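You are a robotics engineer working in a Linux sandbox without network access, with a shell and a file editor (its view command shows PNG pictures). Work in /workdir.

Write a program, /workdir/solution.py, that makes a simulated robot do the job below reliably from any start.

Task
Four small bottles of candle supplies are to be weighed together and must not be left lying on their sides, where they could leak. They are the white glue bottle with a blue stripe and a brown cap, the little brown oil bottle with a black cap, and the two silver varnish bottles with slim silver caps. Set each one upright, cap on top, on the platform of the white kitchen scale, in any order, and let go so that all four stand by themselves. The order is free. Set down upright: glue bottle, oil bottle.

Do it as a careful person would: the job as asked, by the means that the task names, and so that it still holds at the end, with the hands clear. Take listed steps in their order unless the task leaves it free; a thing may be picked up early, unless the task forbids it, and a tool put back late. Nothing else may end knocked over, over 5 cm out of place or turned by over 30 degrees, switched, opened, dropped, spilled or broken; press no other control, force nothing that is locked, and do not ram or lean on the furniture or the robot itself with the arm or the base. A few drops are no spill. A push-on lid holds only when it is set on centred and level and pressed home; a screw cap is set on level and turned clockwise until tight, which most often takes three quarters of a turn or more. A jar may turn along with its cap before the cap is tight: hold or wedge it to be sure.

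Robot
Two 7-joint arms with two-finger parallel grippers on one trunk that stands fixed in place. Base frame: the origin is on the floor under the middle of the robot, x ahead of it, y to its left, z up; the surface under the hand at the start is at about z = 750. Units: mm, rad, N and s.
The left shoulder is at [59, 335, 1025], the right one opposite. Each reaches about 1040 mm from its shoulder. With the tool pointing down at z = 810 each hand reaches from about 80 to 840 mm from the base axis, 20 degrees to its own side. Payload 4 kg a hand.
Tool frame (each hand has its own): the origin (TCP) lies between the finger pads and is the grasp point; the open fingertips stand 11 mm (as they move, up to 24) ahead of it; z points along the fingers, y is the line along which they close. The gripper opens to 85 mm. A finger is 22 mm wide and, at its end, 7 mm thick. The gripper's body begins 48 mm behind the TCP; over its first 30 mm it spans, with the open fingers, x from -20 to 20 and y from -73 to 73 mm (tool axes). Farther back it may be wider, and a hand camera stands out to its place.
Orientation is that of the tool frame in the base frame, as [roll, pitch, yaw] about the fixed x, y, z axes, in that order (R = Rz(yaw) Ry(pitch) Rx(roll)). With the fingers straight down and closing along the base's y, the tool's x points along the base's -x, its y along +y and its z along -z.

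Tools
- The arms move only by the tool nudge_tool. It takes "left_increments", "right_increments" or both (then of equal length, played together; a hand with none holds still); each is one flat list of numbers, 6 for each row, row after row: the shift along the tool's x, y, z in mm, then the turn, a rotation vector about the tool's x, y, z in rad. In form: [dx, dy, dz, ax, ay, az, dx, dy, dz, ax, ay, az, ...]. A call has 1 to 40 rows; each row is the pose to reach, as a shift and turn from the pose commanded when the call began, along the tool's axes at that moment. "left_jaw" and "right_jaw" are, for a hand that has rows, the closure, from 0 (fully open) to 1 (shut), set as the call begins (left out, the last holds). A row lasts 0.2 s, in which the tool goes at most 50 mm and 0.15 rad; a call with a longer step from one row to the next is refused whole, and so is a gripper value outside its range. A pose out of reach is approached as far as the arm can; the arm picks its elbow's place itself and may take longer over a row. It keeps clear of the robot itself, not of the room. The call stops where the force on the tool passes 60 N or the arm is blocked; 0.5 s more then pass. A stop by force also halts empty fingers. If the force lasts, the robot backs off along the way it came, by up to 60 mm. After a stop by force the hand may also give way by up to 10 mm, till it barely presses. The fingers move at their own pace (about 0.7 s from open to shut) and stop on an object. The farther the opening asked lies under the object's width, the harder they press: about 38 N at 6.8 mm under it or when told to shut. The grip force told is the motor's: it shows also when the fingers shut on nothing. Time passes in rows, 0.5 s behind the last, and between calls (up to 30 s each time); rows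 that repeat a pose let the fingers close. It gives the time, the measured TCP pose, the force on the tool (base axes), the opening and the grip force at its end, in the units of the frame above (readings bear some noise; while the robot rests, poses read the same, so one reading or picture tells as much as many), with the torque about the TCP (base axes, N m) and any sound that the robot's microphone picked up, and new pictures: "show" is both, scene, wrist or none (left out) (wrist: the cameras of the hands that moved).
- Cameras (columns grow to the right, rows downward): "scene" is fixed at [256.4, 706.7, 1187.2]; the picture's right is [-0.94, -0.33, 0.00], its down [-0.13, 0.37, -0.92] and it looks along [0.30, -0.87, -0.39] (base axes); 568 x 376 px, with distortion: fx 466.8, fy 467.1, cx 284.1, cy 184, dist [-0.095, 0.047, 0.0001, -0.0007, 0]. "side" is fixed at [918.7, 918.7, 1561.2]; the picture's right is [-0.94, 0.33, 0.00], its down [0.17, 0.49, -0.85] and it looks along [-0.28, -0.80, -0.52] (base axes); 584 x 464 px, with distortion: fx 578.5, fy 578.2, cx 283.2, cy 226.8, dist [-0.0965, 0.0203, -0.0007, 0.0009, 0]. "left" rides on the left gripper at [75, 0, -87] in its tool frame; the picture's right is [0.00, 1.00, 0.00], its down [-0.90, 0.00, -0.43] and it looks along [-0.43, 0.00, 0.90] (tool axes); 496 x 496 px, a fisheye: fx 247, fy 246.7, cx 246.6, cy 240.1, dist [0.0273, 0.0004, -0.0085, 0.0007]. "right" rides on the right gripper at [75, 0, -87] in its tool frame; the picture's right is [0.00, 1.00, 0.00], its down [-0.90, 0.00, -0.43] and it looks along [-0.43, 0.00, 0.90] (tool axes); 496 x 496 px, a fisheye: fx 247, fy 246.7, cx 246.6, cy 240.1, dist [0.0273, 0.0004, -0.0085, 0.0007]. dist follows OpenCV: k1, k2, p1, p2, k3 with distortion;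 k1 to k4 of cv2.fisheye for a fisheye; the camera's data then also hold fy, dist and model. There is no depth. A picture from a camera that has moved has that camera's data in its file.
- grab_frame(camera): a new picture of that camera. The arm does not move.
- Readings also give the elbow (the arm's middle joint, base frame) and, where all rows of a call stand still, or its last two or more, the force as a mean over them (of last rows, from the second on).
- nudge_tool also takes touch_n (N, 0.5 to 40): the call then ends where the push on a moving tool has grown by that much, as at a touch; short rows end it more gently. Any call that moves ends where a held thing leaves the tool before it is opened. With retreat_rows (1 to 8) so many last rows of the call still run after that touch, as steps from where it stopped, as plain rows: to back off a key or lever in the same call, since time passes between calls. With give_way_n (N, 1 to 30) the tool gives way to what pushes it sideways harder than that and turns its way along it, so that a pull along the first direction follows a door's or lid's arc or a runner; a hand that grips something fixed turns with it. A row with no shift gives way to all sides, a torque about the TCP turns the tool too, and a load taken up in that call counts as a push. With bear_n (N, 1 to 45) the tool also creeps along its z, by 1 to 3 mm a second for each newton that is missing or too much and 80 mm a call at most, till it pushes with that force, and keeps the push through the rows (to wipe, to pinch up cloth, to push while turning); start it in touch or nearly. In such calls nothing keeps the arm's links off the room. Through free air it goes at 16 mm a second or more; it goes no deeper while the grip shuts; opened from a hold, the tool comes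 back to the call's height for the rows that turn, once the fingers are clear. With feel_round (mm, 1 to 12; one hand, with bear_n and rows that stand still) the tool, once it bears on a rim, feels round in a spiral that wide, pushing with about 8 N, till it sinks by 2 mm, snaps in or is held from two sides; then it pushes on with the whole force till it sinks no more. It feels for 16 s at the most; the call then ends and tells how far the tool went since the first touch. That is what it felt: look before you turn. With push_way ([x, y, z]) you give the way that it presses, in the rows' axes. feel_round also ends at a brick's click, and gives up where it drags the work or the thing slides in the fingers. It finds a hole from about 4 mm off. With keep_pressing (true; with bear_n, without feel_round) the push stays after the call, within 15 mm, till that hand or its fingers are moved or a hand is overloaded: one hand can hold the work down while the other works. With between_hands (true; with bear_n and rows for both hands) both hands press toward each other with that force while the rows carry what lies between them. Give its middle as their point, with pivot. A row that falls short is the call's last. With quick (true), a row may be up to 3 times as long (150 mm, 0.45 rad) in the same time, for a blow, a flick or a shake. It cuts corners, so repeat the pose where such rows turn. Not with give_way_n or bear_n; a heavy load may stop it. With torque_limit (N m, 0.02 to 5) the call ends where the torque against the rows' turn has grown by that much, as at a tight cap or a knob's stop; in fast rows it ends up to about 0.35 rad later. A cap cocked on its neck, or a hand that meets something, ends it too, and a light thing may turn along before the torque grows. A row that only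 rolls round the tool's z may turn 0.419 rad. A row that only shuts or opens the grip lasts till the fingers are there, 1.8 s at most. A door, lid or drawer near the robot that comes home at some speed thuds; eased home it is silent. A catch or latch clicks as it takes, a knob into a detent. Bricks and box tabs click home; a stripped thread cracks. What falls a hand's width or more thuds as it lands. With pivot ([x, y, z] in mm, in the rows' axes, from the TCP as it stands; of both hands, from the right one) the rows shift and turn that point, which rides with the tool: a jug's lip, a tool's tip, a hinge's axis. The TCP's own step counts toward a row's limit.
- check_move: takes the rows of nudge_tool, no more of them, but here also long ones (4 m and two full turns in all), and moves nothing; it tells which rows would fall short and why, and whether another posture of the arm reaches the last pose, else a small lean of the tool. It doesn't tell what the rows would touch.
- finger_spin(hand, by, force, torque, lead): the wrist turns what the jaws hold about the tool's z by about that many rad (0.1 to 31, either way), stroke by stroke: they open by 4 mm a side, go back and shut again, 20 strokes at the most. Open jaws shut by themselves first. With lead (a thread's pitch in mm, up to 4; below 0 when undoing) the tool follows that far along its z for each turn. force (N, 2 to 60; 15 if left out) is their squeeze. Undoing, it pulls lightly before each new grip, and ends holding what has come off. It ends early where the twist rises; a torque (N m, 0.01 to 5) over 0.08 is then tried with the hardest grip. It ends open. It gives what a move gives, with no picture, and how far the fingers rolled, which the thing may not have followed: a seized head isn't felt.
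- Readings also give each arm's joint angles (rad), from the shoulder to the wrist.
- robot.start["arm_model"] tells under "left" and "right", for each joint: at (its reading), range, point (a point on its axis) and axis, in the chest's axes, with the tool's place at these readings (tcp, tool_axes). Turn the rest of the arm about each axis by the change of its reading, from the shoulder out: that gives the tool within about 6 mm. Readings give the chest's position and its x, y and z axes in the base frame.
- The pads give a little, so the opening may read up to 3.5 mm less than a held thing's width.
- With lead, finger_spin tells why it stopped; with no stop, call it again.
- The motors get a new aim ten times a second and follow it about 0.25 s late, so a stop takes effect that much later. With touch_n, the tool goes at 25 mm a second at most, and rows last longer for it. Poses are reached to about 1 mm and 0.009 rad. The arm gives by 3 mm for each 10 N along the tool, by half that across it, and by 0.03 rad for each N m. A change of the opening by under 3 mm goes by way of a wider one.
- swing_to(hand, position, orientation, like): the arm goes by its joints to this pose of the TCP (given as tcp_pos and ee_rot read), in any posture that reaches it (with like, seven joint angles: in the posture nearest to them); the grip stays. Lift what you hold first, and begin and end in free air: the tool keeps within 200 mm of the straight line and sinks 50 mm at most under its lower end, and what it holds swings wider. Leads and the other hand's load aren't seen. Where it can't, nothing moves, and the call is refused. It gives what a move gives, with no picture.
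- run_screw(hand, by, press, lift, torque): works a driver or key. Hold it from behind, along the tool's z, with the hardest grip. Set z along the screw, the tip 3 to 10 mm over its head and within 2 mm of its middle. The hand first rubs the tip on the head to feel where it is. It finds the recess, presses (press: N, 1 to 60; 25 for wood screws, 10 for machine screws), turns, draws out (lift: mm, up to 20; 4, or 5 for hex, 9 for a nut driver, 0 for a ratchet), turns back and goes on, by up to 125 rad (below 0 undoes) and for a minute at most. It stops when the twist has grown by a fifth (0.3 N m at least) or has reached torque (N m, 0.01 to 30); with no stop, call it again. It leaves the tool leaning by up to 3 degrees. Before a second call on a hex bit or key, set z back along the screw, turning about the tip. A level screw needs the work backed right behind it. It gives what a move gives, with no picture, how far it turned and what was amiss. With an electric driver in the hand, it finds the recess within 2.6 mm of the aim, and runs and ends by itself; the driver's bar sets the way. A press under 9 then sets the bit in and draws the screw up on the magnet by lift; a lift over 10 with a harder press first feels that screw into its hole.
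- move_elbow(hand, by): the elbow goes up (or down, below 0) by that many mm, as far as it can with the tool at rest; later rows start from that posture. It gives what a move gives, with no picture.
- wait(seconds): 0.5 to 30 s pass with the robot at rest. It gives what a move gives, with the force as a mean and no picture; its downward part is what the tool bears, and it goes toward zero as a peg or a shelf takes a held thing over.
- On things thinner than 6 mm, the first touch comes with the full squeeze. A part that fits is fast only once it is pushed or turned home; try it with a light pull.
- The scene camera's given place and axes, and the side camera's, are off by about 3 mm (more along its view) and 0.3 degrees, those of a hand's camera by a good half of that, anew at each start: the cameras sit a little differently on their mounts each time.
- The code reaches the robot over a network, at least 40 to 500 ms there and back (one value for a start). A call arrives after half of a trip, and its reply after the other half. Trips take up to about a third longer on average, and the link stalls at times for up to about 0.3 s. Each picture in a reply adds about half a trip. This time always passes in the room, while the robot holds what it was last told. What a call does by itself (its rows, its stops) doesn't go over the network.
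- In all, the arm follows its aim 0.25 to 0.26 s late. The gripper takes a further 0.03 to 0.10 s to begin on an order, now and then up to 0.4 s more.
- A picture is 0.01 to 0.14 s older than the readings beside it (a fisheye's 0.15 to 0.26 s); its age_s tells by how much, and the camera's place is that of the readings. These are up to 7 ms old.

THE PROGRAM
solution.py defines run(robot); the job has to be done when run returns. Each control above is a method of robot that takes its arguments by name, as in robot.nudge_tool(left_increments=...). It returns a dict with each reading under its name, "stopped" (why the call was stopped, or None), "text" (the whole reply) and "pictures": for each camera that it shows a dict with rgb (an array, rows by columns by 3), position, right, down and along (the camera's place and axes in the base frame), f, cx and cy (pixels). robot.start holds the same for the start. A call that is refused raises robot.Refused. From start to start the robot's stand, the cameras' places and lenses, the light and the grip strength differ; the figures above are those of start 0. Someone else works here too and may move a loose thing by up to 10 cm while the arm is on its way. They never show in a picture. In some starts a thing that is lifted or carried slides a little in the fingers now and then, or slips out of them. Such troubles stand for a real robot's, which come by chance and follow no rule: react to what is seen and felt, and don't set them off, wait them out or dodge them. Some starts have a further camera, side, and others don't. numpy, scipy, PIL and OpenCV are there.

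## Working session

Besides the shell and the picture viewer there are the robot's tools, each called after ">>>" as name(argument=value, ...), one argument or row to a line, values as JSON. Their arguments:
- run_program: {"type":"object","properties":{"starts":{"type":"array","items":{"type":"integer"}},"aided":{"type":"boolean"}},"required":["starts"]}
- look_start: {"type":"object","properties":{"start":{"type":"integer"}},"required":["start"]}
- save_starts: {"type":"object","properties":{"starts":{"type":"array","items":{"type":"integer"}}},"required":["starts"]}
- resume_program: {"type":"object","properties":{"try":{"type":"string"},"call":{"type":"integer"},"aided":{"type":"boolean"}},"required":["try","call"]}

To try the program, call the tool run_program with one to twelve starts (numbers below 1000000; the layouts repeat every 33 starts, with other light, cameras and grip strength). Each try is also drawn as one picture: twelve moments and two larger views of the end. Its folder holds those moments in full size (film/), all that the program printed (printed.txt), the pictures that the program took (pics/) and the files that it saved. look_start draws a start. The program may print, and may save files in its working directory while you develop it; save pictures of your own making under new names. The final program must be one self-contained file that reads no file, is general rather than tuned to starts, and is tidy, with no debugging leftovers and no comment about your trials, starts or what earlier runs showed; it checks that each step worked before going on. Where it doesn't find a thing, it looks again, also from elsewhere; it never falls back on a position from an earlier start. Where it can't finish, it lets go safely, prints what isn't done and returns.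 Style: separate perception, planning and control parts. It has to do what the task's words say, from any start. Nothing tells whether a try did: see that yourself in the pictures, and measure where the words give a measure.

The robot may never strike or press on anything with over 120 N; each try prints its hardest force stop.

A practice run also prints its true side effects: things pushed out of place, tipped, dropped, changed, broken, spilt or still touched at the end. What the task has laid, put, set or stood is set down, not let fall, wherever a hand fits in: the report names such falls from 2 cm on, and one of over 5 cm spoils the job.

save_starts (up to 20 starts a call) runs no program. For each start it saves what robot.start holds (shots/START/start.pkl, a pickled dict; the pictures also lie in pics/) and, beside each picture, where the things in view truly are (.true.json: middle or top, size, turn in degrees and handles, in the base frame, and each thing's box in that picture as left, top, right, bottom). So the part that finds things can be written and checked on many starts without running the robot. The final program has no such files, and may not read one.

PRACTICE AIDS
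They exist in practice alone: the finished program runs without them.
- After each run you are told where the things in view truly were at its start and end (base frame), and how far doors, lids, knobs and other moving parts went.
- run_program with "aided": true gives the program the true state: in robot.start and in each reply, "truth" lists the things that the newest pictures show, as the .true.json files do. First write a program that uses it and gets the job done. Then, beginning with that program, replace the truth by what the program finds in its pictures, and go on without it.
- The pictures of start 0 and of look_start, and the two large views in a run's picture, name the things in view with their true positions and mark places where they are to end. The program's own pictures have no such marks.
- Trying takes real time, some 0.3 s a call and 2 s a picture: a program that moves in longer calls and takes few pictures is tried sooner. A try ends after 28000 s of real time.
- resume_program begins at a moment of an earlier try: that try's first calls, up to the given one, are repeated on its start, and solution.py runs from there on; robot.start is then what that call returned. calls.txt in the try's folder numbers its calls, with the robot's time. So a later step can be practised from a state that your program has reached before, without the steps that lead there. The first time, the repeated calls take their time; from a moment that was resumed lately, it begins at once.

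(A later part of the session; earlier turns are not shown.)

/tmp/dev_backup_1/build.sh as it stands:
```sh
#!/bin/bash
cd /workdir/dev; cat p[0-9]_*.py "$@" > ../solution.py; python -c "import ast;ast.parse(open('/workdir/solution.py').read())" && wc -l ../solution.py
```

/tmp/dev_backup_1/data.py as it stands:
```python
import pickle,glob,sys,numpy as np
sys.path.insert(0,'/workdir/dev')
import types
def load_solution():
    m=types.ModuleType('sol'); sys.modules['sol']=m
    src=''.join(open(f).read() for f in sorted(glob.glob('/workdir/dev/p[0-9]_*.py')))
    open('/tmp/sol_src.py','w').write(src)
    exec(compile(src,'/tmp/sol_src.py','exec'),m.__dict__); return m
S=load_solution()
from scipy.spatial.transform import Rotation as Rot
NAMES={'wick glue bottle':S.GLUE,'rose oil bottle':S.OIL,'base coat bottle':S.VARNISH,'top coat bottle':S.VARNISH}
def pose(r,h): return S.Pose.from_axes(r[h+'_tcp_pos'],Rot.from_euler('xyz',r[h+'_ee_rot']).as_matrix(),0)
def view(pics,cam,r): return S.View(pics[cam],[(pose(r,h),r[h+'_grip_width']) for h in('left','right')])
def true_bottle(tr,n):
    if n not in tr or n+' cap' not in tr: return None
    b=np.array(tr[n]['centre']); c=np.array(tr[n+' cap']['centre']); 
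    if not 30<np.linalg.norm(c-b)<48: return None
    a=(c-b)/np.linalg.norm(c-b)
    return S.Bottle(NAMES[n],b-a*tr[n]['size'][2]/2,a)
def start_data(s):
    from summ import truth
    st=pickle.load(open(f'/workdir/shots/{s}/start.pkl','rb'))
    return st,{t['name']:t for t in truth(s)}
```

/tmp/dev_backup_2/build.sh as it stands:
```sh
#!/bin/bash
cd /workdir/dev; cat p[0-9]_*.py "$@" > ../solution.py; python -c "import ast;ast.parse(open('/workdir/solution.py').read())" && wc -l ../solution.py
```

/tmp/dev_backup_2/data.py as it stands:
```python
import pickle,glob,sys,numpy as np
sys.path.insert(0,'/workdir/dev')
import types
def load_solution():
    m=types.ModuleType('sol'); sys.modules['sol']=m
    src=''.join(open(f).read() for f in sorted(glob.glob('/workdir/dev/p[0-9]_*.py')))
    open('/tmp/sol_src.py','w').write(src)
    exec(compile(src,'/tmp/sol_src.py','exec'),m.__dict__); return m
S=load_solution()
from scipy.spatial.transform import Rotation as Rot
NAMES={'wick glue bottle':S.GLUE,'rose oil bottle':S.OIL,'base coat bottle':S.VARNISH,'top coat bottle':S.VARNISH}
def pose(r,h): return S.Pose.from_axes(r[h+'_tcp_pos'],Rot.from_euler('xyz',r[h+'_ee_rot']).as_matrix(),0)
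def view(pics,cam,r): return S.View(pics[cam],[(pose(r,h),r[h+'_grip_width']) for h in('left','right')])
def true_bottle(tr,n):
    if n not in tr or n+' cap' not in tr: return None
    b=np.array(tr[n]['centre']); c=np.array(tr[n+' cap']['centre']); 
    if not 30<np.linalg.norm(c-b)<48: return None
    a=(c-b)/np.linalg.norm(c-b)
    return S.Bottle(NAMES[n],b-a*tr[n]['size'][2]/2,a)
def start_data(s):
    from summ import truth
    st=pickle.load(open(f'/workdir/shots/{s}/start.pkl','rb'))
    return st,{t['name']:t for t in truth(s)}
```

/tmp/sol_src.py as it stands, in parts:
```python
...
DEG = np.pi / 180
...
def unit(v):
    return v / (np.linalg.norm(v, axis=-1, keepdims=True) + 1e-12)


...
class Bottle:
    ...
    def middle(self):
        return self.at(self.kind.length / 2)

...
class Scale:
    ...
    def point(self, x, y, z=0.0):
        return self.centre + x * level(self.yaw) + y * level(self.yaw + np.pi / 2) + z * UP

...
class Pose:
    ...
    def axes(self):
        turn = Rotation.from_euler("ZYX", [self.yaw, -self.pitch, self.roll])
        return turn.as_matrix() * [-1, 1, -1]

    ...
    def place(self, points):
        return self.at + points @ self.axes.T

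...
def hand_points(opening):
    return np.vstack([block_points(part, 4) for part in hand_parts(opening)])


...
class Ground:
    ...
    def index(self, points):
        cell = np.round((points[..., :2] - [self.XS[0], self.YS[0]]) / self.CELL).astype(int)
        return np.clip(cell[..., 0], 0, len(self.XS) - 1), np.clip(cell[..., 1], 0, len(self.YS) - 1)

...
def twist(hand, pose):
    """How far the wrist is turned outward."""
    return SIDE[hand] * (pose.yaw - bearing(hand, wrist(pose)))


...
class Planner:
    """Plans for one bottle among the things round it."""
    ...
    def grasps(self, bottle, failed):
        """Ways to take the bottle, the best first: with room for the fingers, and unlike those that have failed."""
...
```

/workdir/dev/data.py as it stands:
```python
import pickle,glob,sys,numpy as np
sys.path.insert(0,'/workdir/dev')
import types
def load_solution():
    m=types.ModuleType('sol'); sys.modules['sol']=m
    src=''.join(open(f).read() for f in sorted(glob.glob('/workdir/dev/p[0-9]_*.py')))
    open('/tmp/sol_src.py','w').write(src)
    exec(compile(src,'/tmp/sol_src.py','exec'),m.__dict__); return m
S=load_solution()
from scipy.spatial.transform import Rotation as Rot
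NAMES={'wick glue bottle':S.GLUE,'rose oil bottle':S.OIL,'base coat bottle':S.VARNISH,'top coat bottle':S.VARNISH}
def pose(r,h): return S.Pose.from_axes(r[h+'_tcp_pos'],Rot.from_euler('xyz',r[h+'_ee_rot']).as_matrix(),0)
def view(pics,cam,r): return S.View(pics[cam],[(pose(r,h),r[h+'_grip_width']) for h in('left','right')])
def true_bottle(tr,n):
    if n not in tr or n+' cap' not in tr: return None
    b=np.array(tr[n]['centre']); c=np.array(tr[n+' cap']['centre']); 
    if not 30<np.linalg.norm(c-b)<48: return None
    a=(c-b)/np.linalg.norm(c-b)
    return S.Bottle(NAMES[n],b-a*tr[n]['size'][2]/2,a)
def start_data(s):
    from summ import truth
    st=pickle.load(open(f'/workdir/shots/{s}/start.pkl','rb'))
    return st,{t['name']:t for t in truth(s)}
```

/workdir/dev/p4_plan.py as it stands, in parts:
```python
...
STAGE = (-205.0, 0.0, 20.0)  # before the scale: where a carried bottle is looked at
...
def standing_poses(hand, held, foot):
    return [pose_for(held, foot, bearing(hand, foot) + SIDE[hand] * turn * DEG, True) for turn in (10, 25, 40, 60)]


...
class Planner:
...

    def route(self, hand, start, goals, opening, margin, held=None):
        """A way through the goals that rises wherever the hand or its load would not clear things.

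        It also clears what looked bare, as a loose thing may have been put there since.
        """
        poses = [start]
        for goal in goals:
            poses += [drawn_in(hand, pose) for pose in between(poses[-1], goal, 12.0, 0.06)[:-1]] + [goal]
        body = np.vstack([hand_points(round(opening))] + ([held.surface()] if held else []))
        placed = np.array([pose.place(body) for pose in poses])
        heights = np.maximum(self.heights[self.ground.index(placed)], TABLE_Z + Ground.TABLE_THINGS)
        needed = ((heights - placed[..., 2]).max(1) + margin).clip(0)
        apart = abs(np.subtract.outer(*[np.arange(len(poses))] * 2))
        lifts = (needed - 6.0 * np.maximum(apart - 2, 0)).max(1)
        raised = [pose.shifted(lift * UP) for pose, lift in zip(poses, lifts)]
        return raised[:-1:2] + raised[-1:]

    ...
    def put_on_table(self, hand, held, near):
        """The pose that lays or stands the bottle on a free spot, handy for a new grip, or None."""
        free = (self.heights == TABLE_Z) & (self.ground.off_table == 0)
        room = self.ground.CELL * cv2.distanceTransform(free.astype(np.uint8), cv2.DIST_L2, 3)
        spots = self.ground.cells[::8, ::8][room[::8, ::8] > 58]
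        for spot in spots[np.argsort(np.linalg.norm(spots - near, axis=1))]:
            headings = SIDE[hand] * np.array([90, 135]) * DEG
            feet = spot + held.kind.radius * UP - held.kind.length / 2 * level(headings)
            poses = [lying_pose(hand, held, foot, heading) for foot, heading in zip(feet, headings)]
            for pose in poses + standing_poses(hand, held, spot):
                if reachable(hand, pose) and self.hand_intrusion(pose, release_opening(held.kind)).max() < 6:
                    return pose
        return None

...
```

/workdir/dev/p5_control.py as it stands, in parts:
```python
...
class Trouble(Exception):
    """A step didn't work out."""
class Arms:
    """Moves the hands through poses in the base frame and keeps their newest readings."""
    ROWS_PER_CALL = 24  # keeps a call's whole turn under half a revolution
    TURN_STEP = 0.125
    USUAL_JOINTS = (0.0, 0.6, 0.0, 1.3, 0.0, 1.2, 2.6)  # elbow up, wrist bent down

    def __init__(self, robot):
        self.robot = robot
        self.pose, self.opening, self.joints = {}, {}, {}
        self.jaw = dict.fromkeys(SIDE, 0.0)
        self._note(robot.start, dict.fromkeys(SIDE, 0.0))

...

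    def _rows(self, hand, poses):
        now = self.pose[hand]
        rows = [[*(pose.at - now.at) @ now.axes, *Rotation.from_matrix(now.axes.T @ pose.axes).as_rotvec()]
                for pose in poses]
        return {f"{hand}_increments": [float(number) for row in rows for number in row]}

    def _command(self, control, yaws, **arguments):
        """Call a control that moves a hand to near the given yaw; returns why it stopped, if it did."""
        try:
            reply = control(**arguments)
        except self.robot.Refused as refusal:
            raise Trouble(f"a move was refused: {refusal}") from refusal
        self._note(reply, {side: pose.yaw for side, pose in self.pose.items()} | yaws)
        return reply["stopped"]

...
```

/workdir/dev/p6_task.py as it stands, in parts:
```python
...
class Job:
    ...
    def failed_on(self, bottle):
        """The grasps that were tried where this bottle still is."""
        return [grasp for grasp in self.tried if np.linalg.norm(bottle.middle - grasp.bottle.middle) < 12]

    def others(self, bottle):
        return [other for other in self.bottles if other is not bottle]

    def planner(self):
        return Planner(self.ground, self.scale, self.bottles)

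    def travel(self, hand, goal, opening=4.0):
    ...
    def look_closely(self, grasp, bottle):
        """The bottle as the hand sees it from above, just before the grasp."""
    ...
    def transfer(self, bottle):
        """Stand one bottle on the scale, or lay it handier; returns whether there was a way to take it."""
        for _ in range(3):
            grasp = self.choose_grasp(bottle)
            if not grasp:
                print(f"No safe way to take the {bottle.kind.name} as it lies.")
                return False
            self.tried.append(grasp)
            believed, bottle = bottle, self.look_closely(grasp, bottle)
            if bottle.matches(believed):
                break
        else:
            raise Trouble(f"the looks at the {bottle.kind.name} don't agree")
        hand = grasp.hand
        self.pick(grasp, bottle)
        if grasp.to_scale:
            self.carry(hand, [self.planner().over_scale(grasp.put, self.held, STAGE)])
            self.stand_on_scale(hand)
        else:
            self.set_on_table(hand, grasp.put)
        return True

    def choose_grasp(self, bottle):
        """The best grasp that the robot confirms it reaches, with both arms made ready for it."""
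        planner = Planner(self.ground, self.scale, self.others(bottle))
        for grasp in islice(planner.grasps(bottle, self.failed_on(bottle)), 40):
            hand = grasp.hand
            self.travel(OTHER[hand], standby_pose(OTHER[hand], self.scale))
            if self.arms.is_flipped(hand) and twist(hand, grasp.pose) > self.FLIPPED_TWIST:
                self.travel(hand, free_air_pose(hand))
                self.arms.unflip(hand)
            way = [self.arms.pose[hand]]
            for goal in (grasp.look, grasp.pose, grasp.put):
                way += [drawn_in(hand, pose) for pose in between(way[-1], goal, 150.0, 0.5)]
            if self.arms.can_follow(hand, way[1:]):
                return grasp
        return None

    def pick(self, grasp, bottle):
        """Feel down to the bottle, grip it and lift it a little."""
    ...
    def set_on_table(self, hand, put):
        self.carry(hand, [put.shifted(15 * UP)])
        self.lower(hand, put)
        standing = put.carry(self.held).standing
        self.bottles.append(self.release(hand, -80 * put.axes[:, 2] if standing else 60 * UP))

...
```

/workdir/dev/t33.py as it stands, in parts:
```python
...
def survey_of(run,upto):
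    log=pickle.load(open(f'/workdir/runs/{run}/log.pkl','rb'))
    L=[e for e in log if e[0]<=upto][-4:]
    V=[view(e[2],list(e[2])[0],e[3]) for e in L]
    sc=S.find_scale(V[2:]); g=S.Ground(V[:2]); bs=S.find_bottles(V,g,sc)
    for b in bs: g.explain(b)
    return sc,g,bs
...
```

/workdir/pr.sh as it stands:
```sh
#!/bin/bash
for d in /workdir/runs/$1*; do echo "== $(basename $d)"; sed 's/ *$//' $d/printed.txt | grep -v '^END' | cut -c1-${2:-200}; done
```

```bash
cd /workdir && sed -n '116,123p' runs/026_start65/calls.txt; grep -c swing runs/026_start65/calls.txt; ./pr.sh 026 330 | grep CHECK | sed -n '1,2p;20p;41p'; cd dev; cat > t35.py <<'E'
from t33 import *
from itertools import islice
sc,g,bs=survey_of('026_start65',6); b=[b for b in bs if 660<b.middle[0]<680][0]
P=S.Planner(g,sc,[o for o in bs if o is not b])
print([(G.hand[0],round(G.held.lean/S.DEG),round(S.twist(G.hand,G.pose)/S.DEG),round(S.twist(G.hand,G.look)/S.DEG)) for G in islice(P.grasps(b,[]),0,120,4)])
E
python t35.py
```

```text
116 171.1 s grab_frame
117 184.4 s nudge_tool
118 187.6 s nudge_tool
119 203.4 s swing_to
120 203.5 s check_move
121 203.6 s check_move
122 203.7 s check_move
123 203.8 s check_move
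2
   CHECK 10 right hand would fall short: row 7, 8, 9, 10, 11, 13, 14, 15, 16 (row 7: joint 7 at its end (1 is at the shoulder); short by 7.0 mm and 1.815 rad; another posture of the arm reaches the last pose)
   CHECK 11 right hand would fall short: row 7, 8, 9, 10, 11, 13, 14, 15, 16 (row 7: joint 6, 7 at its end (1 is at the shoulder); short by 7.0 mm and 1.815 rad; another posture of the arm reaches the last pose)
   CHECK 29 right hand would fall short: row 7, 8, 9, 10, 11, 13, 14, 15, 16 (row 7: joint 6, 7 at its end (1 is at the shoulder); short by 7.0 mm and 1.798 rad; another posture of the arm reaches the last pose)
   CHECK 93 right hand would fall short: row 7, 8, 9, 10, 12, 13, 14, 15 (row 7: joint 6, 7 at its end (1 is at the shoulder); short by 7.0 mm and 1.501 rad; another posture of the arm reaches the last pose)
[('r', -15, 323, 321), ('r', -10, 324, 324), ('r', -15, 323, 321), ('r', -5, 325, 325), ('r', -25, 319, 317), ('r', -15, 322, 321), ('r', -15, 322, 321), ('r', -35, 315, 317), ('r', -35, 315, 317), ('r', -10, 323, 324), ('r', -30, 316, 317), ('r', -35, 314, 317), ('r', -40, 312, 317), ('r', -40, 313, 317), ('r', -40, 312, 317), ('r', -45, 311, 317), ('r', -45, 310, 317), ('r', -35, 293, 295), ('r', -45, 288, 295), ('r', -40, 290, 295), ('l', -25, 80, 85), ('l', -40, 86, 85), ('r', -25, 343, 340), ('r', -40, 340, 340), ('l', -25, 80, 85), ('l', 55, 101, 111), ('l', -15, 59, 63), ('l', -30, 65, 68), ('l', -40, 69, 68), ('l', -35, 67, 68)]
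```

```bash
cd /workdir/dev && python - <<'E'
def rep(a,b):
    global s
    assert s.count(a)==1,a
    s=s.replace(a,b)
s=open('p5_control.py').read()
a=s.index('    def _rows(self'); b=s.index('    def _command(')
s=s[:a]+'''    def _rows(self, hand, poses):
        """The poses as shifts and turns from where the hand is; a turn goes on growing past half a revolution."""
        now, turn, numbers = self.pose[hand], np.zeros(3), []
        for pose in poses:
            short = Rotation.from_matrix(now.axes.T @ pose.axes).as_rotvec()
            turn = min(short, short - 2 * np.pi * unit(short), key=lambda way: np.linalg.norm(way - turn))
            numbers += [*((pose.at - now.at) @ now.axes).tolist(), *turn.tolist()]
        return {f"{hand}_increments": numbers}

'''+s[b:]
rep("    ROWS_PER_CALL = 24  # keeps a call's whole turn under half a revolution\n","    ROWS_PER_CALL = 24\n")
open('p5_control.py','w').write(s)

s=open('p4_plan.py').read()
rep('''    def route(self''','''    def blocker(self, grasp):
        """The foremost bottle on the platform that the hand would touch in this grasp, or None."""
        points = grasp.pose.place(hand_points(round(grasp.opening)))
        for bottle in sorted(filter(self.scale.carries, self.others), key=lambda bottle: bottle.foot[0]):
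            beside = np.linalg.norm((points - bottle.foot)[:, :2], axis=1) - bottle.kind.radius
            if ((beside < 6) & (points[:, 2] < bottle.foot[2] + bottle.kind.length + 6)).any():
                return bottle
        return None

    def route(self''')
open('p4_plan.py','w').write(s)

s=open('p6_task.py').read()
rep('''        for _ in range(3):
            grasp = self.choose_grasp(bottle)
            if not grasp:
                print(f"No safe way to take the {bottle.kind.name} as it lies.")
                return False
''','''        for _ in range(4):
            grasp = self.choose_grasp(bottle)
            if not grasp:
                print(f"No safe way to take the {bottle.kind.name} as it lies.")
                return False
            blocker = self.planner().blocker(grasp)
            if blocker:
                self.move_aside(blocker)
                continue
''')
rep('''raise Trouble(f"the looks at the {bottle.kind.name} don't agree")''','''raise Trouble(f"no grasp on the {bottle.kind.name} could be settled")''')
rep('''    def choose_grasp(self''','''    def move_aside(self, bottle):
        """Take a bottle off the platform for a while, to make room for the hand."""
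        grasp = self.choose_grasp(bottle)
        put = grasp and self.planner().put_on_table(grasp.hand, grasp.held, self.scale.point(*STAGE))
        if not put:
            raise Trouble(f"the {bottle.kind.name} is in the way and can't be moved")
        self.pick(grasp, self.look_closely(grasp, bottle))
        self.set_on_table(grasp.hand, put)

    def choose_grasp(self''')
open('p6_task.py','w').write(s)
s=open('p4_plan.py').read()
rep('''            for pose in poses + standing_poses(hand, held, spot):''','''            for pose in poses + standing_poses(hand, held, spot):''')
E
./build.sh tail.py; grep -n "" ../runs/021_start64/calls.txt | sed -n '105,113p' | tr '\n' ' '; grep -n "" ../runs/021_start63/calls.txt | sed -n '43,51p' | tr '\n' ' '
```

```text
1393 ../solution.py
105:105 253.7 s grab_frame 106:106 257.8 s nudge_tool 107:107 262.6 s nudge_tool 108:108 262.9 s grab_frame 109:109 263.4 s grab_frame 110:110 266.7 s nudge_tool 111:111 269.2 s nudge_tool 112:112 269.5 s grab_frame 113:113 270.0 s grab_frame 43:43 108.9 s nudge_tool 44:44 114.1 s nudge_tool 45:45 118.8 s nudge_tool 46:46 119.0 s grab_frame 47:47 119.3 s grab_frame 48:48 122.3 s nudge_tool 49:49 124.7 s nudge_tool 50:50 124.9 s grab_frame 51:51 125.2 s grab_frame 
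```

>>> resume_program(
  try="021_start64",
  call=108,
)

```text
start 64: the program ran to its end; ended at 565 s after 111 calls; force stops 0; side effects: none; picture: runs/027_start64/film.png
truly, at the start (base frame, mm): wick glue bottle middle [604.0, -273.0, 766.0], turned -135.0 degrees; kitchen scale pan top [843.0, 25.0, 768.0], turned -90.0 degrees; rose oil bottle middle [550.0, 41.0, 762.0], turned 11.0 degrees; top coat bottle middle [550.0, 211.0, 765.0], turned -90.0 degrees; base coat bottle middle [548.0, -108.0, 765.0], turned -14.0 degrees; soy wax cube middle [550.0, 282.0, 759.0], turned -90.0 degrees; top coat bottle cap middle [550.0, 171.0, 766.0], turned -90.0 degrees; soy wax cube middle [549.0, 103.0, 759.0], turned -86.0 degrees; base coat bottle cap middle [548.0, -148.0, 766.0], turned -14.0 degrees; green wax cactus middle [550.0, -220.0, 764.0], turned -90.0 degrees; soy wax cube middle [550.0, -40.0, 759.0], turned -90.0 degrees; rose oil bottle cap middle [555.0, 5.0, 761.0], turned 11.0 degrees; wick glue bottle cap middle [634.0, -303.0, 766.0], turned -135.0 degrees; brown mailer box middle [752.0, 300.0, 763.0], turned -88.0 degrees; round candle glass middle [760.0, 160.0, 773.0], turned -90.0 degrees; seven-cup succulent mould middle [761.0, -163.0, 836.0], turned -80.0 degrees
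truly, at the end (base frame, mm): wick glue bottle middle [809.0, -20.0, 789.0], turned -12.0 degrees; kitchen scale pan top [843.0, 25.0, 768.0], turned -90.0 degrees; rose oil bottle middle [804.0, 62.0, 793.0], turned 41.0 degrees; top coat bottle middle [868.0, -20.0, 788.0], turned 12.0 degrees; base coat bottle middle [867.0, 64.0, 788.0], turned 26.0 degrees; seven-cup succulent mould middle [761.0, -163.0, 836.0], turned -80.0 degrees; green wax cactus middle [550.0, -220.0, 764.0], turned -90.0 degrees; round candle glass middle [760.0, 160.0, 773.0], turned -90.0 degrees; soy wax cube middle [549.0, 103.0, 759.0], turned -86.0 degrees; tool case lid middle [823.0, -175.0, 815.0], turned to -0.0 degrees (shut 0.0, open 100.0); rose oil bottle cap middle [804.0, 62.0, 830.0], turned 41.0 degrees; soy wax cube middle [550.0, 282.0, 759.0], turned -90.0 degrees; tabbed wick middle [800.0, 215.0, 785.0], turned -90.0 degrees; soy wax cube middle [550.0, -40.0, 759.0], turned -90.0 degrees; kitchen scale tare button middle [739.0, -30.0, 769.0], slid to -0.0 (shut 0.0, open 2.0); wick glue bottle cap middle [809.0, -20.0, 832.0], turned -12.0 degrees
truly, parts that move: kitchen scale tare button slides from 0 (shut) to 2 (open) mm: -0 at the start, -0 to -0 on the way, -0 at the end; tool case lid turns from 0 (shut) to 100 (open) degrees: -0 at the start, -0 to -0 on the way, -0 at the end; dial turns from 0 (shut) to 355 (open) degrees: 0 at the start, 0 to 0 on the way, 0 at the end
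```

>>> resume_program(
  try="021_start65",
  call=110,
)

```text
start 65: the program ran to its end; ended at 396 s after 87 calls; force stops 0; side effects: none; picture: runs/028_start65/film.png
truly, at the start (base frame, mm): wick glue bottle middle [604.0, -273.0, 766.0], turned -135.0 degrees; kitchen scale pan top [843.0, 25.0, 768.0], turned -90.0 degrees; rose oil bottle middle [550.0, 41.0, 762.0], turned 11.0 degrees; top coat bottle middle [550.0, 211.0, 765.0], turned -90.0 degrees; base coat bottle middle [548.0, -108.0, 765.0], turned -14.0 degrees; top coat bottle cap middle [550.0, 171.0, 766.0], turned -90.0 degrees; base coat bottle cap middle [548.0, -148.0, 766.0], turned -14.0 degrees; green wax cactus middle [550.0, -220.0, 764.0], turned -90.0 degrees; soy wax cube middle [550.0, 282.0, 759.0], turned -90.0 degrees; soy wax cube middle [549.0, 103.0, 759.0], turned -86.0 degrees; soy wax cube middle [550.0, -40.0, 759.0], turned -90.0 degrees; rose oil bottle cap middle [555.0, 5.0, 761.0], turned 11.0 degrees
truly, at the end (base frame, mm): wick glue bottle middle [870.0, -16.0, 789.0], turned -34.0 degrees; kitchen scale pan top [843.0, 25.0, 768.0], turned -90.0 degrees; rose oil bottle middle [808.0, -15.0, 793.0], turned 35.0 degrees; top coat bottle middle [869.0, 68.0, 788.0], turned -8.0 degrees; base coat bottle middle [810.0, 69.0, 788.0], turned 27.0 degrees; seven-cup succulent mould middle [763.0, -164.0, 836.0], turned -79.0 degrees; green wax cactus middle [550.0, -220.0, 764.0], turned -90.0 degrees; soy wax cube middle [549.0, 103.0, 759.0], turned -86.0 degrees; round candle glass middle [760.0, 160.0, 773.0], turned -90.0 degrees; tool case lid middle [823.0, -175.0, 815.0], turned to -0.0 degrees (shut 0.0,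 open 100.0); base coat bottle cap middle [810.0, 69.0, 828.0], turned 27.0 degrees; soy wax cube middle [550.0, 282.0, 759.0], turned -90.0 degrees; tabbed wick middle [800.0, 215.0, 785.0], turned -90.0 degrees; soy wax cube middle [550.0, -40.0, 759.0], turned -90.0 degrees; kitchen scale tare button middle [739.0, -30.0, 769.0], slid to -0.0 (shut 0.0, open 2.0); brown mailer box middle [752.0, 300.0, 763.0], turned -88.0 degrees
truly, parts that move: tool case lid turns from 0 (shut) to 100 (open) degrees: -0 at the start, -0 to -0 on the way, -0 at the end; kitchen scale tare button slides from 0 (shut) to 2 (open) mm: -0 at the start, -0 to -0 on the way, -0 at the end
```

>>> resume_program(
  try="021_start63",
  call=46,
)

```text
start 63: the program ran to its end; ended at 340 s after 85 calls; force stops 0; side effects: none; picture: runs/029_start63/film.png
truly, at the start (base frame, mm): wick glue bottle middle [604.0, -273.0, 766.0], turned -135.0 degrees; kitchen scale pan top [843.0, 25.0, 768.0], turned -90.0 degrees; rose oil bottle middle [550.0, 41.0, 762.0], turned 11.0 degrees; top coat bottle middle [550.0, 211.0, 765.0], turned -90.0 degrees; base coat bottle middle [548.0, -108.0, 765.0], turned -14.0 degrees; top coat bottle cap middle [550.0, 171.0, 766.0], turned -90.0 degrees; soy wax cube middle [549.0, 103.0, 759.0], turned -86.0 degrees; soy wax cube middle [550.0, 282.0, 759.0], turned -90.0 degrees; rose oil bottle cap middle [555.0, 5.0, 761.0], turned 11.0 degrees; base coat bottle cap middle [548.0, -148.0, 766.0], turned -14.0 degrees; soy wax cube middle [550.0, -40.0, 759.0], turned -90.0 degrees; green wax cactus middle [550.0, -220.0, 764.0], turned -90.0 degrees; seven-cup succulent mould middle [761.0, -163.0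, 836.0], turned -80.0 degrees; round candle glass middle [760.0, 160.0, 773.0], turned -90.0 degrees; wick glue bottle cap middle [634.0, -303.0, 766.0], turned -135.0 degrees
truly, at the end (base frame, mm): wick glue bottle middle [863.0, 63.0, 789.0], turned -29.0 degrees; kitchen scale pan top [843.0, 25.0, 768.0], turned -90.0 degrees; rose oil bottle middle [862.0, -23.0, 793.0], turned 34.0 degrees; top coat bottle middle [804.0, -20.0, 788.0], turned 26.0 degrees; base coat bottle middle [805.0, 63.0, 788.0], turned 26.0 degrees; seven-cup succulent mould middle [761.0, -163.0, 836.0], turned -80.0 degrees; green wax cactus middle [550.0, -220.0, 764.0], turned -90.0 degrees; round candle glass middle [760.0, 160.0, 773.0], turned -90.0 degrees; soy wax cube middle [549.0, 103.0, 759.0], turned -86.0 degrees; tool case lid middle [823.0, -175.0, 815.0], turned to -0.0 degrees (shut 0.0, open 100.0); base coat bottle cap middle [805.0, 63.0, 828.0], turned 26.0 degrees; tabbed wick middle [800.0, 215.0, 785.0], turned -90.0 degrees; soy wax cube middle [550.0, 282.0, 759.0], turned -90.0 degrees; soy wax cube middle [550.0, -40.0, 759.0], turned -90.0 degrees; kitchen scale tare button middle [739.0, -30.0, 769.0], slid to -0.0 (shut 0.0, open 2.0); top coat bottle cap middle [804.0, -20.0, 828.0], turned 26.0 degrees
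truly, parts that move: kitchen scale tare button slides from 0 (shut) to 2 (open) mm: -0 at the start, -0 to -0 on the way, -0 at the end; tool case lid turns from 0 (shut) to 100 (open) degrees: -0 at the start, -0 to -0 on the way, -0 at the end
```

```bash
cd /workdir && ./pr.sh '02[789]' 150 | grep -v 'close \|stood\|held w\|CHECK'
```

```text
== 027_start64
  6 survey t=270 scale [844.  23. 768.] -0.2 [('o', 0.93, 'S', 805, -20), ('g', 0.83, 'S', 794, 69), ('v', 0.81, 'S', 868, -20), ('v', 0.42, 'L', 856,
  8 grasp varn right lean 40 yaw -164 roll 0 h 56 w 18 open 44 put yaw 1 True
  10 grasp glue left lean 45 yaw -10 roll 0 h 32 w 33 open 59 put yaw -10 True
  21 grasp varn right lean 40 yaw -164 roll 0 h 26 w 31 open 45 put yaw 18 True
  22 grasp varn right lean 55 yaw -4 roll 0 h 26 w 31 open 57 put yaw 11 True
Looking again, since the varnish bottle isn't where it was.
  32 survey t=348 scale [844.  23. 768.] -0.1 [('o', 0.91, 'S', 805, -20), ('g', 0.89, 'L', 635, 27), ('v', 0.82, 'S', 868, -20), ('v', 0.55, 'L', 854
  34 grasp varn right lean 40 yaw -165 roll 0 h 26 w 31 open 45 put yaw 1 True
  35 grasp oil  right lean 45 yaw 13 roll 0 h 27 w 23 open 49 put yaw 13 True
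  45 grasp varn right lean 45 yaw -165 roll 0 h 26 w 31 open 45 put yaw 16 True
  63 grasp glue left lean 45 yaw 90 roll 0 h 32 w 33 open 59 put yaw -15 True
  85 survey t=486 scale [844.  23. 768.] -0.2 [('g', 0.86, 'S', 809, -21), ('o', 0.81, 'L', 530, 27), ('v', 0.79, 'S', 868, -21), ('v', 0.77, 'S', 867
  87 grasp oil  right lean 45 yaw -89 roll 0 h 27 w 23 open 49 put yaw 18 True
  109 survey t=552 scale [844.  23. 768.] -0.1 [('o', 0.91, 'S', 803, 60), ('g', 0.86, 'S', 809, -21), ('v', 0.81, 'S', 868, -20), ('v', 0.75, 'S', 86
All four bottles stand on the scale.
time 565.3 calls 111 pics 31
== 028_start65
  6 survey t=171 scale [844.  26. 768.] 0.1 [('g', 0.94, 'S', 871, -14), ('o', 0.82, 'L', 551, 30), ('v', 0.66, 'L', 669, -94), ('v', 0.59, 'L', 602, 
  10 grasp varn right lean -15 yaw -306 roll 0 h 26 w 31 open 57 put yaw -90 False
  22 grasp varn right lean 30 yaw -142 roll 0 h 26 w 31 open 57 put yaw -2 True
  39 grasp oil  right lean 45 yaw -82 roll 0 h 27 w 23 open 49 put yaw 13 True
  61 survey t=321 scale [844.  27. 768.] 0.1 [('g', 0.94, 'S', 871, -14), ('o', 0.93, 'S', 807, -13), ('v', 0.79, 'S', 869, 70), ('v', 0.61, 'L', 630,
  63 grasp varn right lean 45 yaw -91 roll 0 h 26 w 31 open 57 put yaw 18 True
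  85 survey t=380 scale [844.  26. 768.] -0.2 [('o', 0.94, 'S', 807, -13), ('g', 0.92, 'S', 870, -14), ('v', 0.85, 'S', 809, 70), ('v', 0.77, 'S', 869
All four bottles stand on the scale.
time 396.0 calls 87 pics 25
== 029_start63
  6 survey t=125 scale [842.  21. 768.] -0.7 [('g', 0.78, 'L', 558, -353), ('v', 0.54, 'L', 546, -129), ('o', 0.52, 'L', 814, 38), ('v', 0.46, 'L', 47
  8 grasp oil  right lean 45 yaw -109 roll 0 h 27 w 23 open 49 put yaw 11 True
  24 grasp glue right lean 45 yaw -150 roll 0 h 32 w 33 open 59 put yaw 16 True
  44 grasp varn right lean 35 yaw -157 roll 0 h 26 w 31 open 57 put yaw -2 True
  61 grasp varn right lean 45 yaw -90 roll 0 h 26 w 31 open 57 put yaw 18 True
  83 survey t=326 scale [842.  21. 768.] -0.5 [('g', 0.97, 'S', 860, 60), ('o', 0.9, 'S', 858, -25), ('v', 0.83, 'S', 802, 60), ('v', 0.78, 'S', 801, 
All four bottles stand on the scale.
time 340.2 calls 85 pics 24
```

```bash
cd /workdir/dev && python - <<'E'
def rep(a,b):
    global s
    assert s.count(a)==1,a
    s=s.replace(a,b)
s=open('p6_task.py').read()
rep('''    def planner(self):
        return Planner(self.ground, self.scale, self.bottles)
''','''    def planner(self, without=None):
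        return Planner(self.ground, self.scale, self.others(without))
''')
rep('''        planner = Planner(self.ground, self.scale, self.others(bottle))
        for grasp in islice(planner.grasps(bottle, self.failed_on(bottle)), 40):''','''        for grasp in islice(self.planner(without=bottle).grasps(bottle, self.failed_on(bottle)), 40):''')
a=s.index('    def move_aside('); b=s.index('    def choose_grasp(')
s=s[:a]+'''    def move_aside(self, bottle):
        """Make room for the hand: take this bottle off the platform for a while, or first the one before it."""
        grasp = self.choose_grasp(bottle)
        put = grasp and self.planner().put_on_table(grasp.hand, grasp.held, self.scale.point(*STAGE))
        if not put:
            raise Trouble(f"the {bottle.kind.name} is in the way and can't be moved")
        blocker = self.planner(without=bottle).blocker(grasp)
        if blocker and blocker.foot[0] < bottle.foot[0]:
            self.move_aside(blocker)
        else:
            self.pick(grasp, self.look_closely(grasp, bottle))
            self.set_on_table(grasp.hand, put)

'''+s[b:]
open('p6_task.py','w').write(s)
open('skew1.py','w').write('''
_pg=possible_grasps
def _before(job,p):
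    global possible_grasps
    want=34 if int(p.start['left_tcp_pos'][2]*10)%2 else 18
    print('skew',want)
    possible_grasps=lambda b,skew: _pg(b,skew) if b.standing or len(job.tried)>6 or abs(abs(skew)/DEG-want)<1 else []
''')
E
./build.sh tail.py skew1.py; rm -rf /tmp/dev_backup_2; mkdir /tmp/dev_backup_2; cp p[0-9]_*.py /tmp/dev_backup_2
```

```text
1403 ../solution.py
```

>>> run_program(
  starts=[67,68,69],
  aided=true,
)

```text
start 67: the program ran to its end; ended at 377 s after 160 calls; force stops 0; side effects: none; picture: runs/030_start67/film.png
truly, at the start (base frame, mm): wick glue bottle middle [604.0, -323.0, 766.0], turned -135.0 degrees; kitchen scale pan top [843.0, -25.0, 768.0], turned -90.0 degrees; rose oil bottle middle [550.0, -8.0, 762.0], turned 11.0 degrees; top coat bottle middle [550.0, 161.0, 765.0], turned -90.0 degrees; base coat bottle middle [548.0, -158.0, 765.0], turned -14.0 degrees; base coat bottle cap middle [548.0, -198.0, 766.0], turned -14.0 degrees; green wax cactus middle [550.0, -270.0, 764.0], turned -90.0 degrees; soy wax cube middle [550.0, -90.0, 759.0], turned -90.0 degrees; rose oil bottle cap middle [555.0, -45.0, 761.0], turned 11.0 degrees; wick glue bottle cap middle [634.0, -353.0, 766.0], turned -135.0 degrees; soy wax cube middle [549.0, 53.0, 759.0], turned -86.0 degrees; seven-cup succulent mould middle [761.0, -213.0, 836.0], turned -80.0 degrees; top coat bottle cap middle [550.0, 121.0, 766.0], turned -90.0 degrees; kitchen scale tare button middle [739.0, -80.0, 769.0], slid to -0.0 (shut 0.0, open 2.0)
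truly, at the end (base frame, mm): wick glue bottle middle [805.0, 15.0, 789.0], turned -45.0 degrees; kitchen scale pan top [843.0, -25.0, 768.0], turned -90.0 degrees; rose oil bottle middle [871.0, 15.0, 793.0], turned 36.0 degrees; top coat bottle middle [812.0, -58.0, 788.0], turned 8.0 degrees; base coat bottle middle [872.0, -61.0, 788.0], turned 17.0 degrees; seven-cup succulent mould middle [761.0, -213.0, 836.0], turned -80.0 degrees; soy wax cube middle [550.0, 232.0, 759.0], turned -90.0 degrees; soy wax cube middle [550.0, -90.0, 759.0], turned -90.0 degrees; kitchen scale tare button middle [739.0, -80.0, 769.0], slid to -0.0 (shut 0.0, open 2.0); green wax cactus middle [550.0, -270.0, 764.0], turned -90.0 degrees; round candle glass middle [760.0, 110.0, 773.0], turned -90.0 degrees; brown mailer box middle [752.0, 250.0, 763.0], turned -88.0 degrees; tool case lid middle [823.0, -225.0, 815.0], turned to -0.0 degrees (shut 0.0, open 100.0); tabbed wick middle [800.0, 165.0, 785.0], turned -90.0 degrees; top coat bottle cap middle [812.0, -58.0, 828.0], turned 8.0 degrees; soy wax cube middle [549.0, 53.0, 759.0], turned -86.0 degrees
truly, parts that move: kitchen scale tare button slides from 0 (shut) to 2 (open) mm: -0 at the start, -0 to -0 on the way, -0 at the end; tool case lid turns from 0 (shut) to 100 (open) degrees: -0 at the start, -0 to -0 on the way, -0 at the end

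start 68: the program ran to its end; ended at 282 s after 123 calls; force stops 0; side effects: none; picture: runs/030_start68/film.png
truly, at the start (base frame, mm): wick glue bottle middle [604.0, -273.0, 766.0], turned -135.0 degrees; kitchen scale pan top [843.0, 25.0, 768.0], turned -90.0 degrees; rose oil bottle middle [550.0, 41.0, 762.0], turned 11.0 degrees; top coat bottle middle [550.0, 211.0, 765.0], turned -90.0 degrees; base coat bottle middle [548.0, -108.0, 765.0], turned -14.0 degrees; soy wax cube middle [550.0, 282.0, 759.0], turned -90.0 degrees; top coat bottle cap middle [550.0, 171.0, 766.0], turned -90.0 degrees; soy wax cube middle [549.0, 103.0, 759.0], turned -86.0 degrees; base coat bottle cap middle [548.0, -148.0, 766.0], turned -14.0 degrees; green wax cactus middle [550.0, -220.0, 764.0], turned -90.0 degrees; soy wax cube middle [550.0, -40.0, 759.0], turned -90.0 degrees; rose oil bottle cap middle [555.0, 5.0, 761.0], turned 11.0 degrees; brown mailer box middle [752.0, 300.0, 763.0], turned -88.0 degrees; wick glue bottle cap middle [634.0, -303.0, 766.0], turned -135.0 degrees; round candle glass middle [760.0, 160.0, 773.0], turned -90.0 degrees; seven-cup succulent mould middle [761.0, -163.0, 836.0], turned -80.0 degrees
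truly, at the end (base frame, mm): wick glue bottle middle [808.0, 66.0, 789.0], turned -114.0 degrees; kitchen scale pan top [843.0, 25.0, 768.0], turned -90.0 degrees; rose oil bottle middle [866.0, 64.0, 793.0], turned 39.0 degrees; top coat bottle middle [806.0, -14.0, 788.0], turned 15.0 degrees; base coat bottle middle [866.0, -19.0, 788.0], turned 16.0 degrees; seven-cup succulent mould middle [761.0, -163.0, 836.0], turned -80.0 degrees; green wax cactus middle [550.0, -220.0, 764.0], turned -90.0 degrees; soy wax cube middle [549.0, 103.0, 759.0], turned -86.0 degrees; round candle glass middle [760.0, 160.0, 773.0], turned -90.0 degrees; tool case lid middle [823.0, -175.0, 815.0], turned to -0.0 degrees (shut 0.0, open 100.0); wick glue bottle cap middle [808.0, 66.0, 832.0], turned -114.0 degrees; soy wax cube middle [550.0, 282.0, 759.0], turned -90.0 degrees; tabbed wick middle [800.0, 215.0, 785.0], turned -90.0 degrees; soy wax cube middle [550.0, -40.0, 759.0], turned -90.0 degrees; kitchen scale tare button middle [739.0, -30.0, 769.0], slid to -0.0 (shut 0.0, open 2.0); brown mailer box middle [752.0, 300.0, 763.0], turned -88.0 degrees
truly, parts that move: tool case lid turns from 0 (shut) to 100 (open) degrees: -0 at the start, -0 to -0 on the way, -0 at the end; kitchen scale tare button slides from 0 (shut) to 2 (open) mm: -0 at the start, -0 to -0 on the way, -0 at the end

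start 69: the program ran to its end; ended at 349 s after 139 calls; force stops 0; side effects: none; picture: runs/030_start69/film.png
truly, at the start (base frame, mm): wick glue bottle middle [554.0, -273.0, 766.0], turned -135.0 degrees; kitchen scale pan top [793.0, 25.0, 768.0], turned -90.0 degrees; rose oil bottle middle [500.0, 42.0, 762.0], turned 11.0 degrees; top coat bottle middle [500.0, 211.0, 765.0], turned -90.0 degrees; base coat bottle middle [498.0, -108.0, 765.0], turned -14.0 degrees; base coat bottle cap middle [498.0, -148.0, 766.0], turned -14.0 degrees; green wax cactus middle [500.0, -220.0, 764.0], turned -90.0 degrees; soy wax cube middle [500.0, -40.0, 759.0], turned -90.0 degrees; soy wax cube middle [500.0, 282.0, 759.0], turned -90.0 degrees; top coat bottle cap middle [500.0, 171.0, 766.0], turned -90.0 degrees; rose oil bottle cap middle [505.0, 5.0, 761.0], turned 11.0 degrees; seven-cup succulent mould middle [711.0, -163.0, 836.0], turned -80.0 degrees; soy wax cube middle [499.0, 103.0, 759.0], turned -86.0 degrees; wick glue bottle cap middle [584.0, -303.0, 766.0], turned -135.0 degrees; kitchen scale tare button middle [689.0, -30.0, 769.0], slid to -0.0 (shut 0.0, open 2.0); brown mailer box middle [702.0, 300.0, 763.0], turned -88.0 degrees
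truly, at the end (base frame, mm): wick glue bottle middle [757.0, 66.0, 789.0], turned -40.0 degrees; kitchen scale pan top [793.0, 25.0, 768.0], turned -90.0 degrees; rose oil bottle middle [817.0, 65.0, 793.0], turned 40.0 degrees; top coat bottle middle [754.0, -10.0, 788.0], turned 6.0 degrees; base coat bottle middle [816.0, -11.0, 788.0], turned 20.0 degrees; seven-cup succulent mould middle [711.0, -163.0, 836.0], turned -80.0 degrees; tool case lid middle [773.0, -175.0, 815.0], turned to -0.0 degrees (shut 0.0, open 100.0); wick glue bottle cap middle [757.0, 66.0, 832.0], turned -40.0 degrees; round candle glass middle [710.0, 160.0, 773.0], turned -90.0 degrees; tabbed wick middle [750.0, 215.0, 785.0], turned -90.0 degrees; grey-green wax slab middle [828.0, -155.0, 837.0], turned -90.0 degrees; blue silicone tub middle [828.0, -155.0, 838.0], turned -90.0 degrees; white tool case middle [773.0, -175.0, 778.0], turned -90.0 degrees; tabbed wick middle [782.0, 227.0, 785.0], turned -90.0 degrees; top coat bottle cap middle [754.0, -10.0, 828.0], turned 6.0 degrees; kitchen scale tare button middle [689.0, -30.0, 769.0], slid to -0.0 (shut 0.0, open 2.0)
truly, parts that move: kitchen scale tare button slides from 0 (shut) to 2 (open) mm: -0 at the start, -0 to -0 on the way, -0 at the end; tool case lid turns from 0 (shut) to 100 (open) degrees: -0 at the start, -0 to -0 on the way, -0 at the end
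```

```bash
cd /workdir && ./pr.sh '030' 130 | grep -v 'close \|stood\|CHECK\|survey'
```

```text
== 030_start67
skew 34
  10 grasp glue right lean 0 yaw -11 roll 0 h 32 w 33 open 83 put yaw -90 False
  20 grasp varn right lean 45 yaw -55 roll 0 h 26 w 31 open 81 put yaw 8 True
  28 held w33.0 varn 0.47 [639 -23 794] tilt 9 err [-2 -9  7] 20.1 true tilt 18
  31 held w32.5 varn 0.51 [874 -68 777] tilt 10 err [-1 -8  4] 17.7 true tilt 21
  34 held w32.2 varn 0.53 [872 -70 776] tilt 2 err [ 0 -8  4] 16.5 true tilt 15
  39 grasp oil  right lean 45 yaw -48 roll 0 h 27 w 23 open 84 put yaw 13 True
  47 held w22.3 oil  0.66 [643 -23 787] tilt 0 err [0 0 1] 0.3 true tilt 1
  50 held w22.3 oil  0.60 [869  14 769] tilt 3 err [-1 -1  1] 1.4 true tilt 1
  55 grasp varn right lean 45 yaw -56 roll 0 h 26 w 31 open 81 put yaw 10 True
  63 held w33.3 varn 0.55 [641 -25 802] tilt 11 err [ -1 -10  10] 24.4 true tilt 20
  66 held w33.3 varn 0.75 [817 -67 774] tilt 9 err [-1 -9  1] 20.9 true tilt 24
  69 held w33.3 varn 0.70 [813 -68 773] tilt 3 err [ 1 -9  0] 20.2 true tilt 21
  82 grasp glue right lean 0 yaw -58 roll 0 h 32 w 33 open 83 put yaw -90 False
  101 grasp glue right lean 30 yaw -64 roll 0 h 62 w 29 open 79 put yaw 15 True
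  117 grasp glue right lean -5 yaw -62 roll 0 h 32 w 33 open 83 put yaw -90 False
  136 grasp glue right lean 45 yaw -99 roll 0 h 32 w 33 open 59 put yaw 0 True
  144 held w32.4 glue 0.84 [645 -25 789] tilt 3 err [2 0 2] 1.9 true tilt 1
  147 held w32.4 glue 0.57 [805  16 769] tilt 1 err [1 0 1] 1.6 true tilt 2
All four bottles stand on the scale.
time 377.2 calls 160 pics 46
== 030_start68
skew 18
  10 grasp glue right lean 30 yaw -27 roll 0 h 25 w 33 open 75 put yaw -2 True
   STOP 16 stopped in row 7 (right hand): the held thing left the tool; the commanded pose is now the measured one
Looking again, since the right hand was stopped in row 7 (right hand): the held thing left the tool; the commanded pose is now the
solution.py:384: RuntimeWarning: divide by zero encountered in divide
  grazing = np.arccos(np.clip((radii + slopes * (along - heights)) / distance, -0.95, 0.95))
  27 grasp glue right lean 0 yaw -10 roll 0 h 32 w 33 open 75 put yaw -90 False
  37 grasp varn right lean 45 yaw -72 roll 0 h 26 w 31 open 72 put yaw 11 True
  45 held w31.8 varn 0.55 [636  22 795] tilt 3 err [-3 -3  3] 7.9 true tilt 7
  48 held w31.8 varn 0.57 [871 -19 773] tilt 5 err [ 1 -2  4] 5.1 true tilt 7
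  51 held w31.3 varn 0.52 [868 -20 773] tilt 1 err [ 3 -2  3] 5.5 true tilt 5
  56 grasp oil  right lean 45 yaw -64 roll 0 h 27 w 23 open 65 put yaw 16 True
  64 held w22.3 oil  0.66 [637  23 792] tilt 0 err [1 0 1] 1.8 true tilt 2
  67 held w22.3 oil  0.59 [866  64 769] tilt 2 err [1 1 1] 1.1 true tilt 1
  72 grasp varn right lean 45 yaw -72 roll 0 h 26 w 31 open 72 put yaw 13 True
  80 held w32.1 varn 0.52 [635  22 796] tilt 9 err [-4 -7  6] 17.3 true tilt 12
  83 held w32.1 varn 0.79 [813 -18 776] tilt 9 err [-1 -5  5] 12.5 true tilt 16
  86 held w32.1 varn 0.77 [807 -20 775] tilt 1 err [ 2 -5  4] 12.2 true tilt 12
  99 grasp glue right lean 30 yaw -72 roll 0 h 32 w 33 open 75 put yaw 3 True
  107 held w32.7 glue 0.84 [637  23 795] tilt 2 err [0 0 2] 2.2 true tilt 1
  110 held w32.7 glue 0.67 [807  65 770] tilt 3 err [0 0 1] 1.0 true tilt 2
All four bottles stand on the scale.
time 282.1 calls 123 pics 36
== 030_start69
skew 34
  10 grasp glue right lean 0 yaw -11 roll 0 h 32 w 33 open 83 put yaw -90 False
  20 grasp varn right lean 45 yaw -56 roll 0 h 26 w 31 open 81 put yaw 13 True
  28 held w34.3 varn 0.49 [584  23 798] tilt 12 err [-2 -9  8] 23.7 true tilt 19
  31 held w34.3 varn 0.55 [822 -19 783] tilt 20 err [-2 -8 10] 20.5 true tilt 24
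  34 held w34.3 varn 0.52 [816 -19 774] tilt 4 err [ 4 -8  2] 20.2 true tilt 20
  37 held w32.6 varn 0.59 [816 -18 776] tilt 2 err [ 1 -7  5] 15.4 true tilt 15
  40 held w32.6 varn 0.52 [819 -18 776] tilt 1 err [ 2 -7  4] 14.9 true tilt 15
  45 grasp oil  right lean 45 yaw -47 roll 0 h 27 w 23 open 84 put yaw 18 True
  53 held w22.5 oil  0.62 [587  23 787] tilt 0 err [ 1 -1  0] 1.3 true tilt 1
  56 held w22.5 oil  0.62 [817  65 769] tilt 1 err [1 1 1] 1.0 true tilt 1
  61 grasp varn right lean 45 yaw -57 roll 0 h 26 w 31 open 81 put yaw 14 True
  69 held w32.6 varn 0.50 [585  23 795] tilt 8 err [-3 -7  5] 16.5 true tilt 14
  72 held w32.6 varn 0.76 [761 -17 776] tilt 9 err [ 0 -6  4] 12.6 true tilt 17
  75 held w32.6 varn 0.74 [756 -18 777] tilt 0 err [ 1 -6  6] 13.5 true tilt 13
  78 held w32.6 varn 0.75 [757 -18 776] tilt 0 err [ 1 -6  5] 13.1 true tilt 14
  81 held w32.6 varn 0.75 [757 -18 777] tilt 0 err [ 1 -6  6] 13.6 true tilt 13
Looking again, since the varnish bottle doesn't come down upright.
  96 grasp varn right lean 45 yaw -69 roll 0 h 26 w 31 open 81 put yaw 14 True
  104 held w34.9 varn 0.52 [585  23 799] tilt 13 err [-2 -9  8] 25.3 true tilt 22
  107 held w34.9 varn 0.69 [764 -18 776] tilt 15 err [ 1 -9  2] 22.6 true tilt 26
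  110 held w34.9 varn 0.66 [757 -18 775] tilt 2 err [ 3 -8  2] 21.6 true tilt 22
  115 grasp glue right lean 35 yaw -66 roll 0 h 32 w 33 open 83 put yaw 5 True
  123 held w32.6 glue 0.83 [589  23 791] tilt 1 err [ 1 -1  2] 1.2 true tilt 1
  126 held w32.6 glue 0.70 [758  66 769] tilt 0 err [1 0 1] 0.3 true tilt 1
All four bottles stand on the scale.
time 348.4 calls 139 pics 39
```

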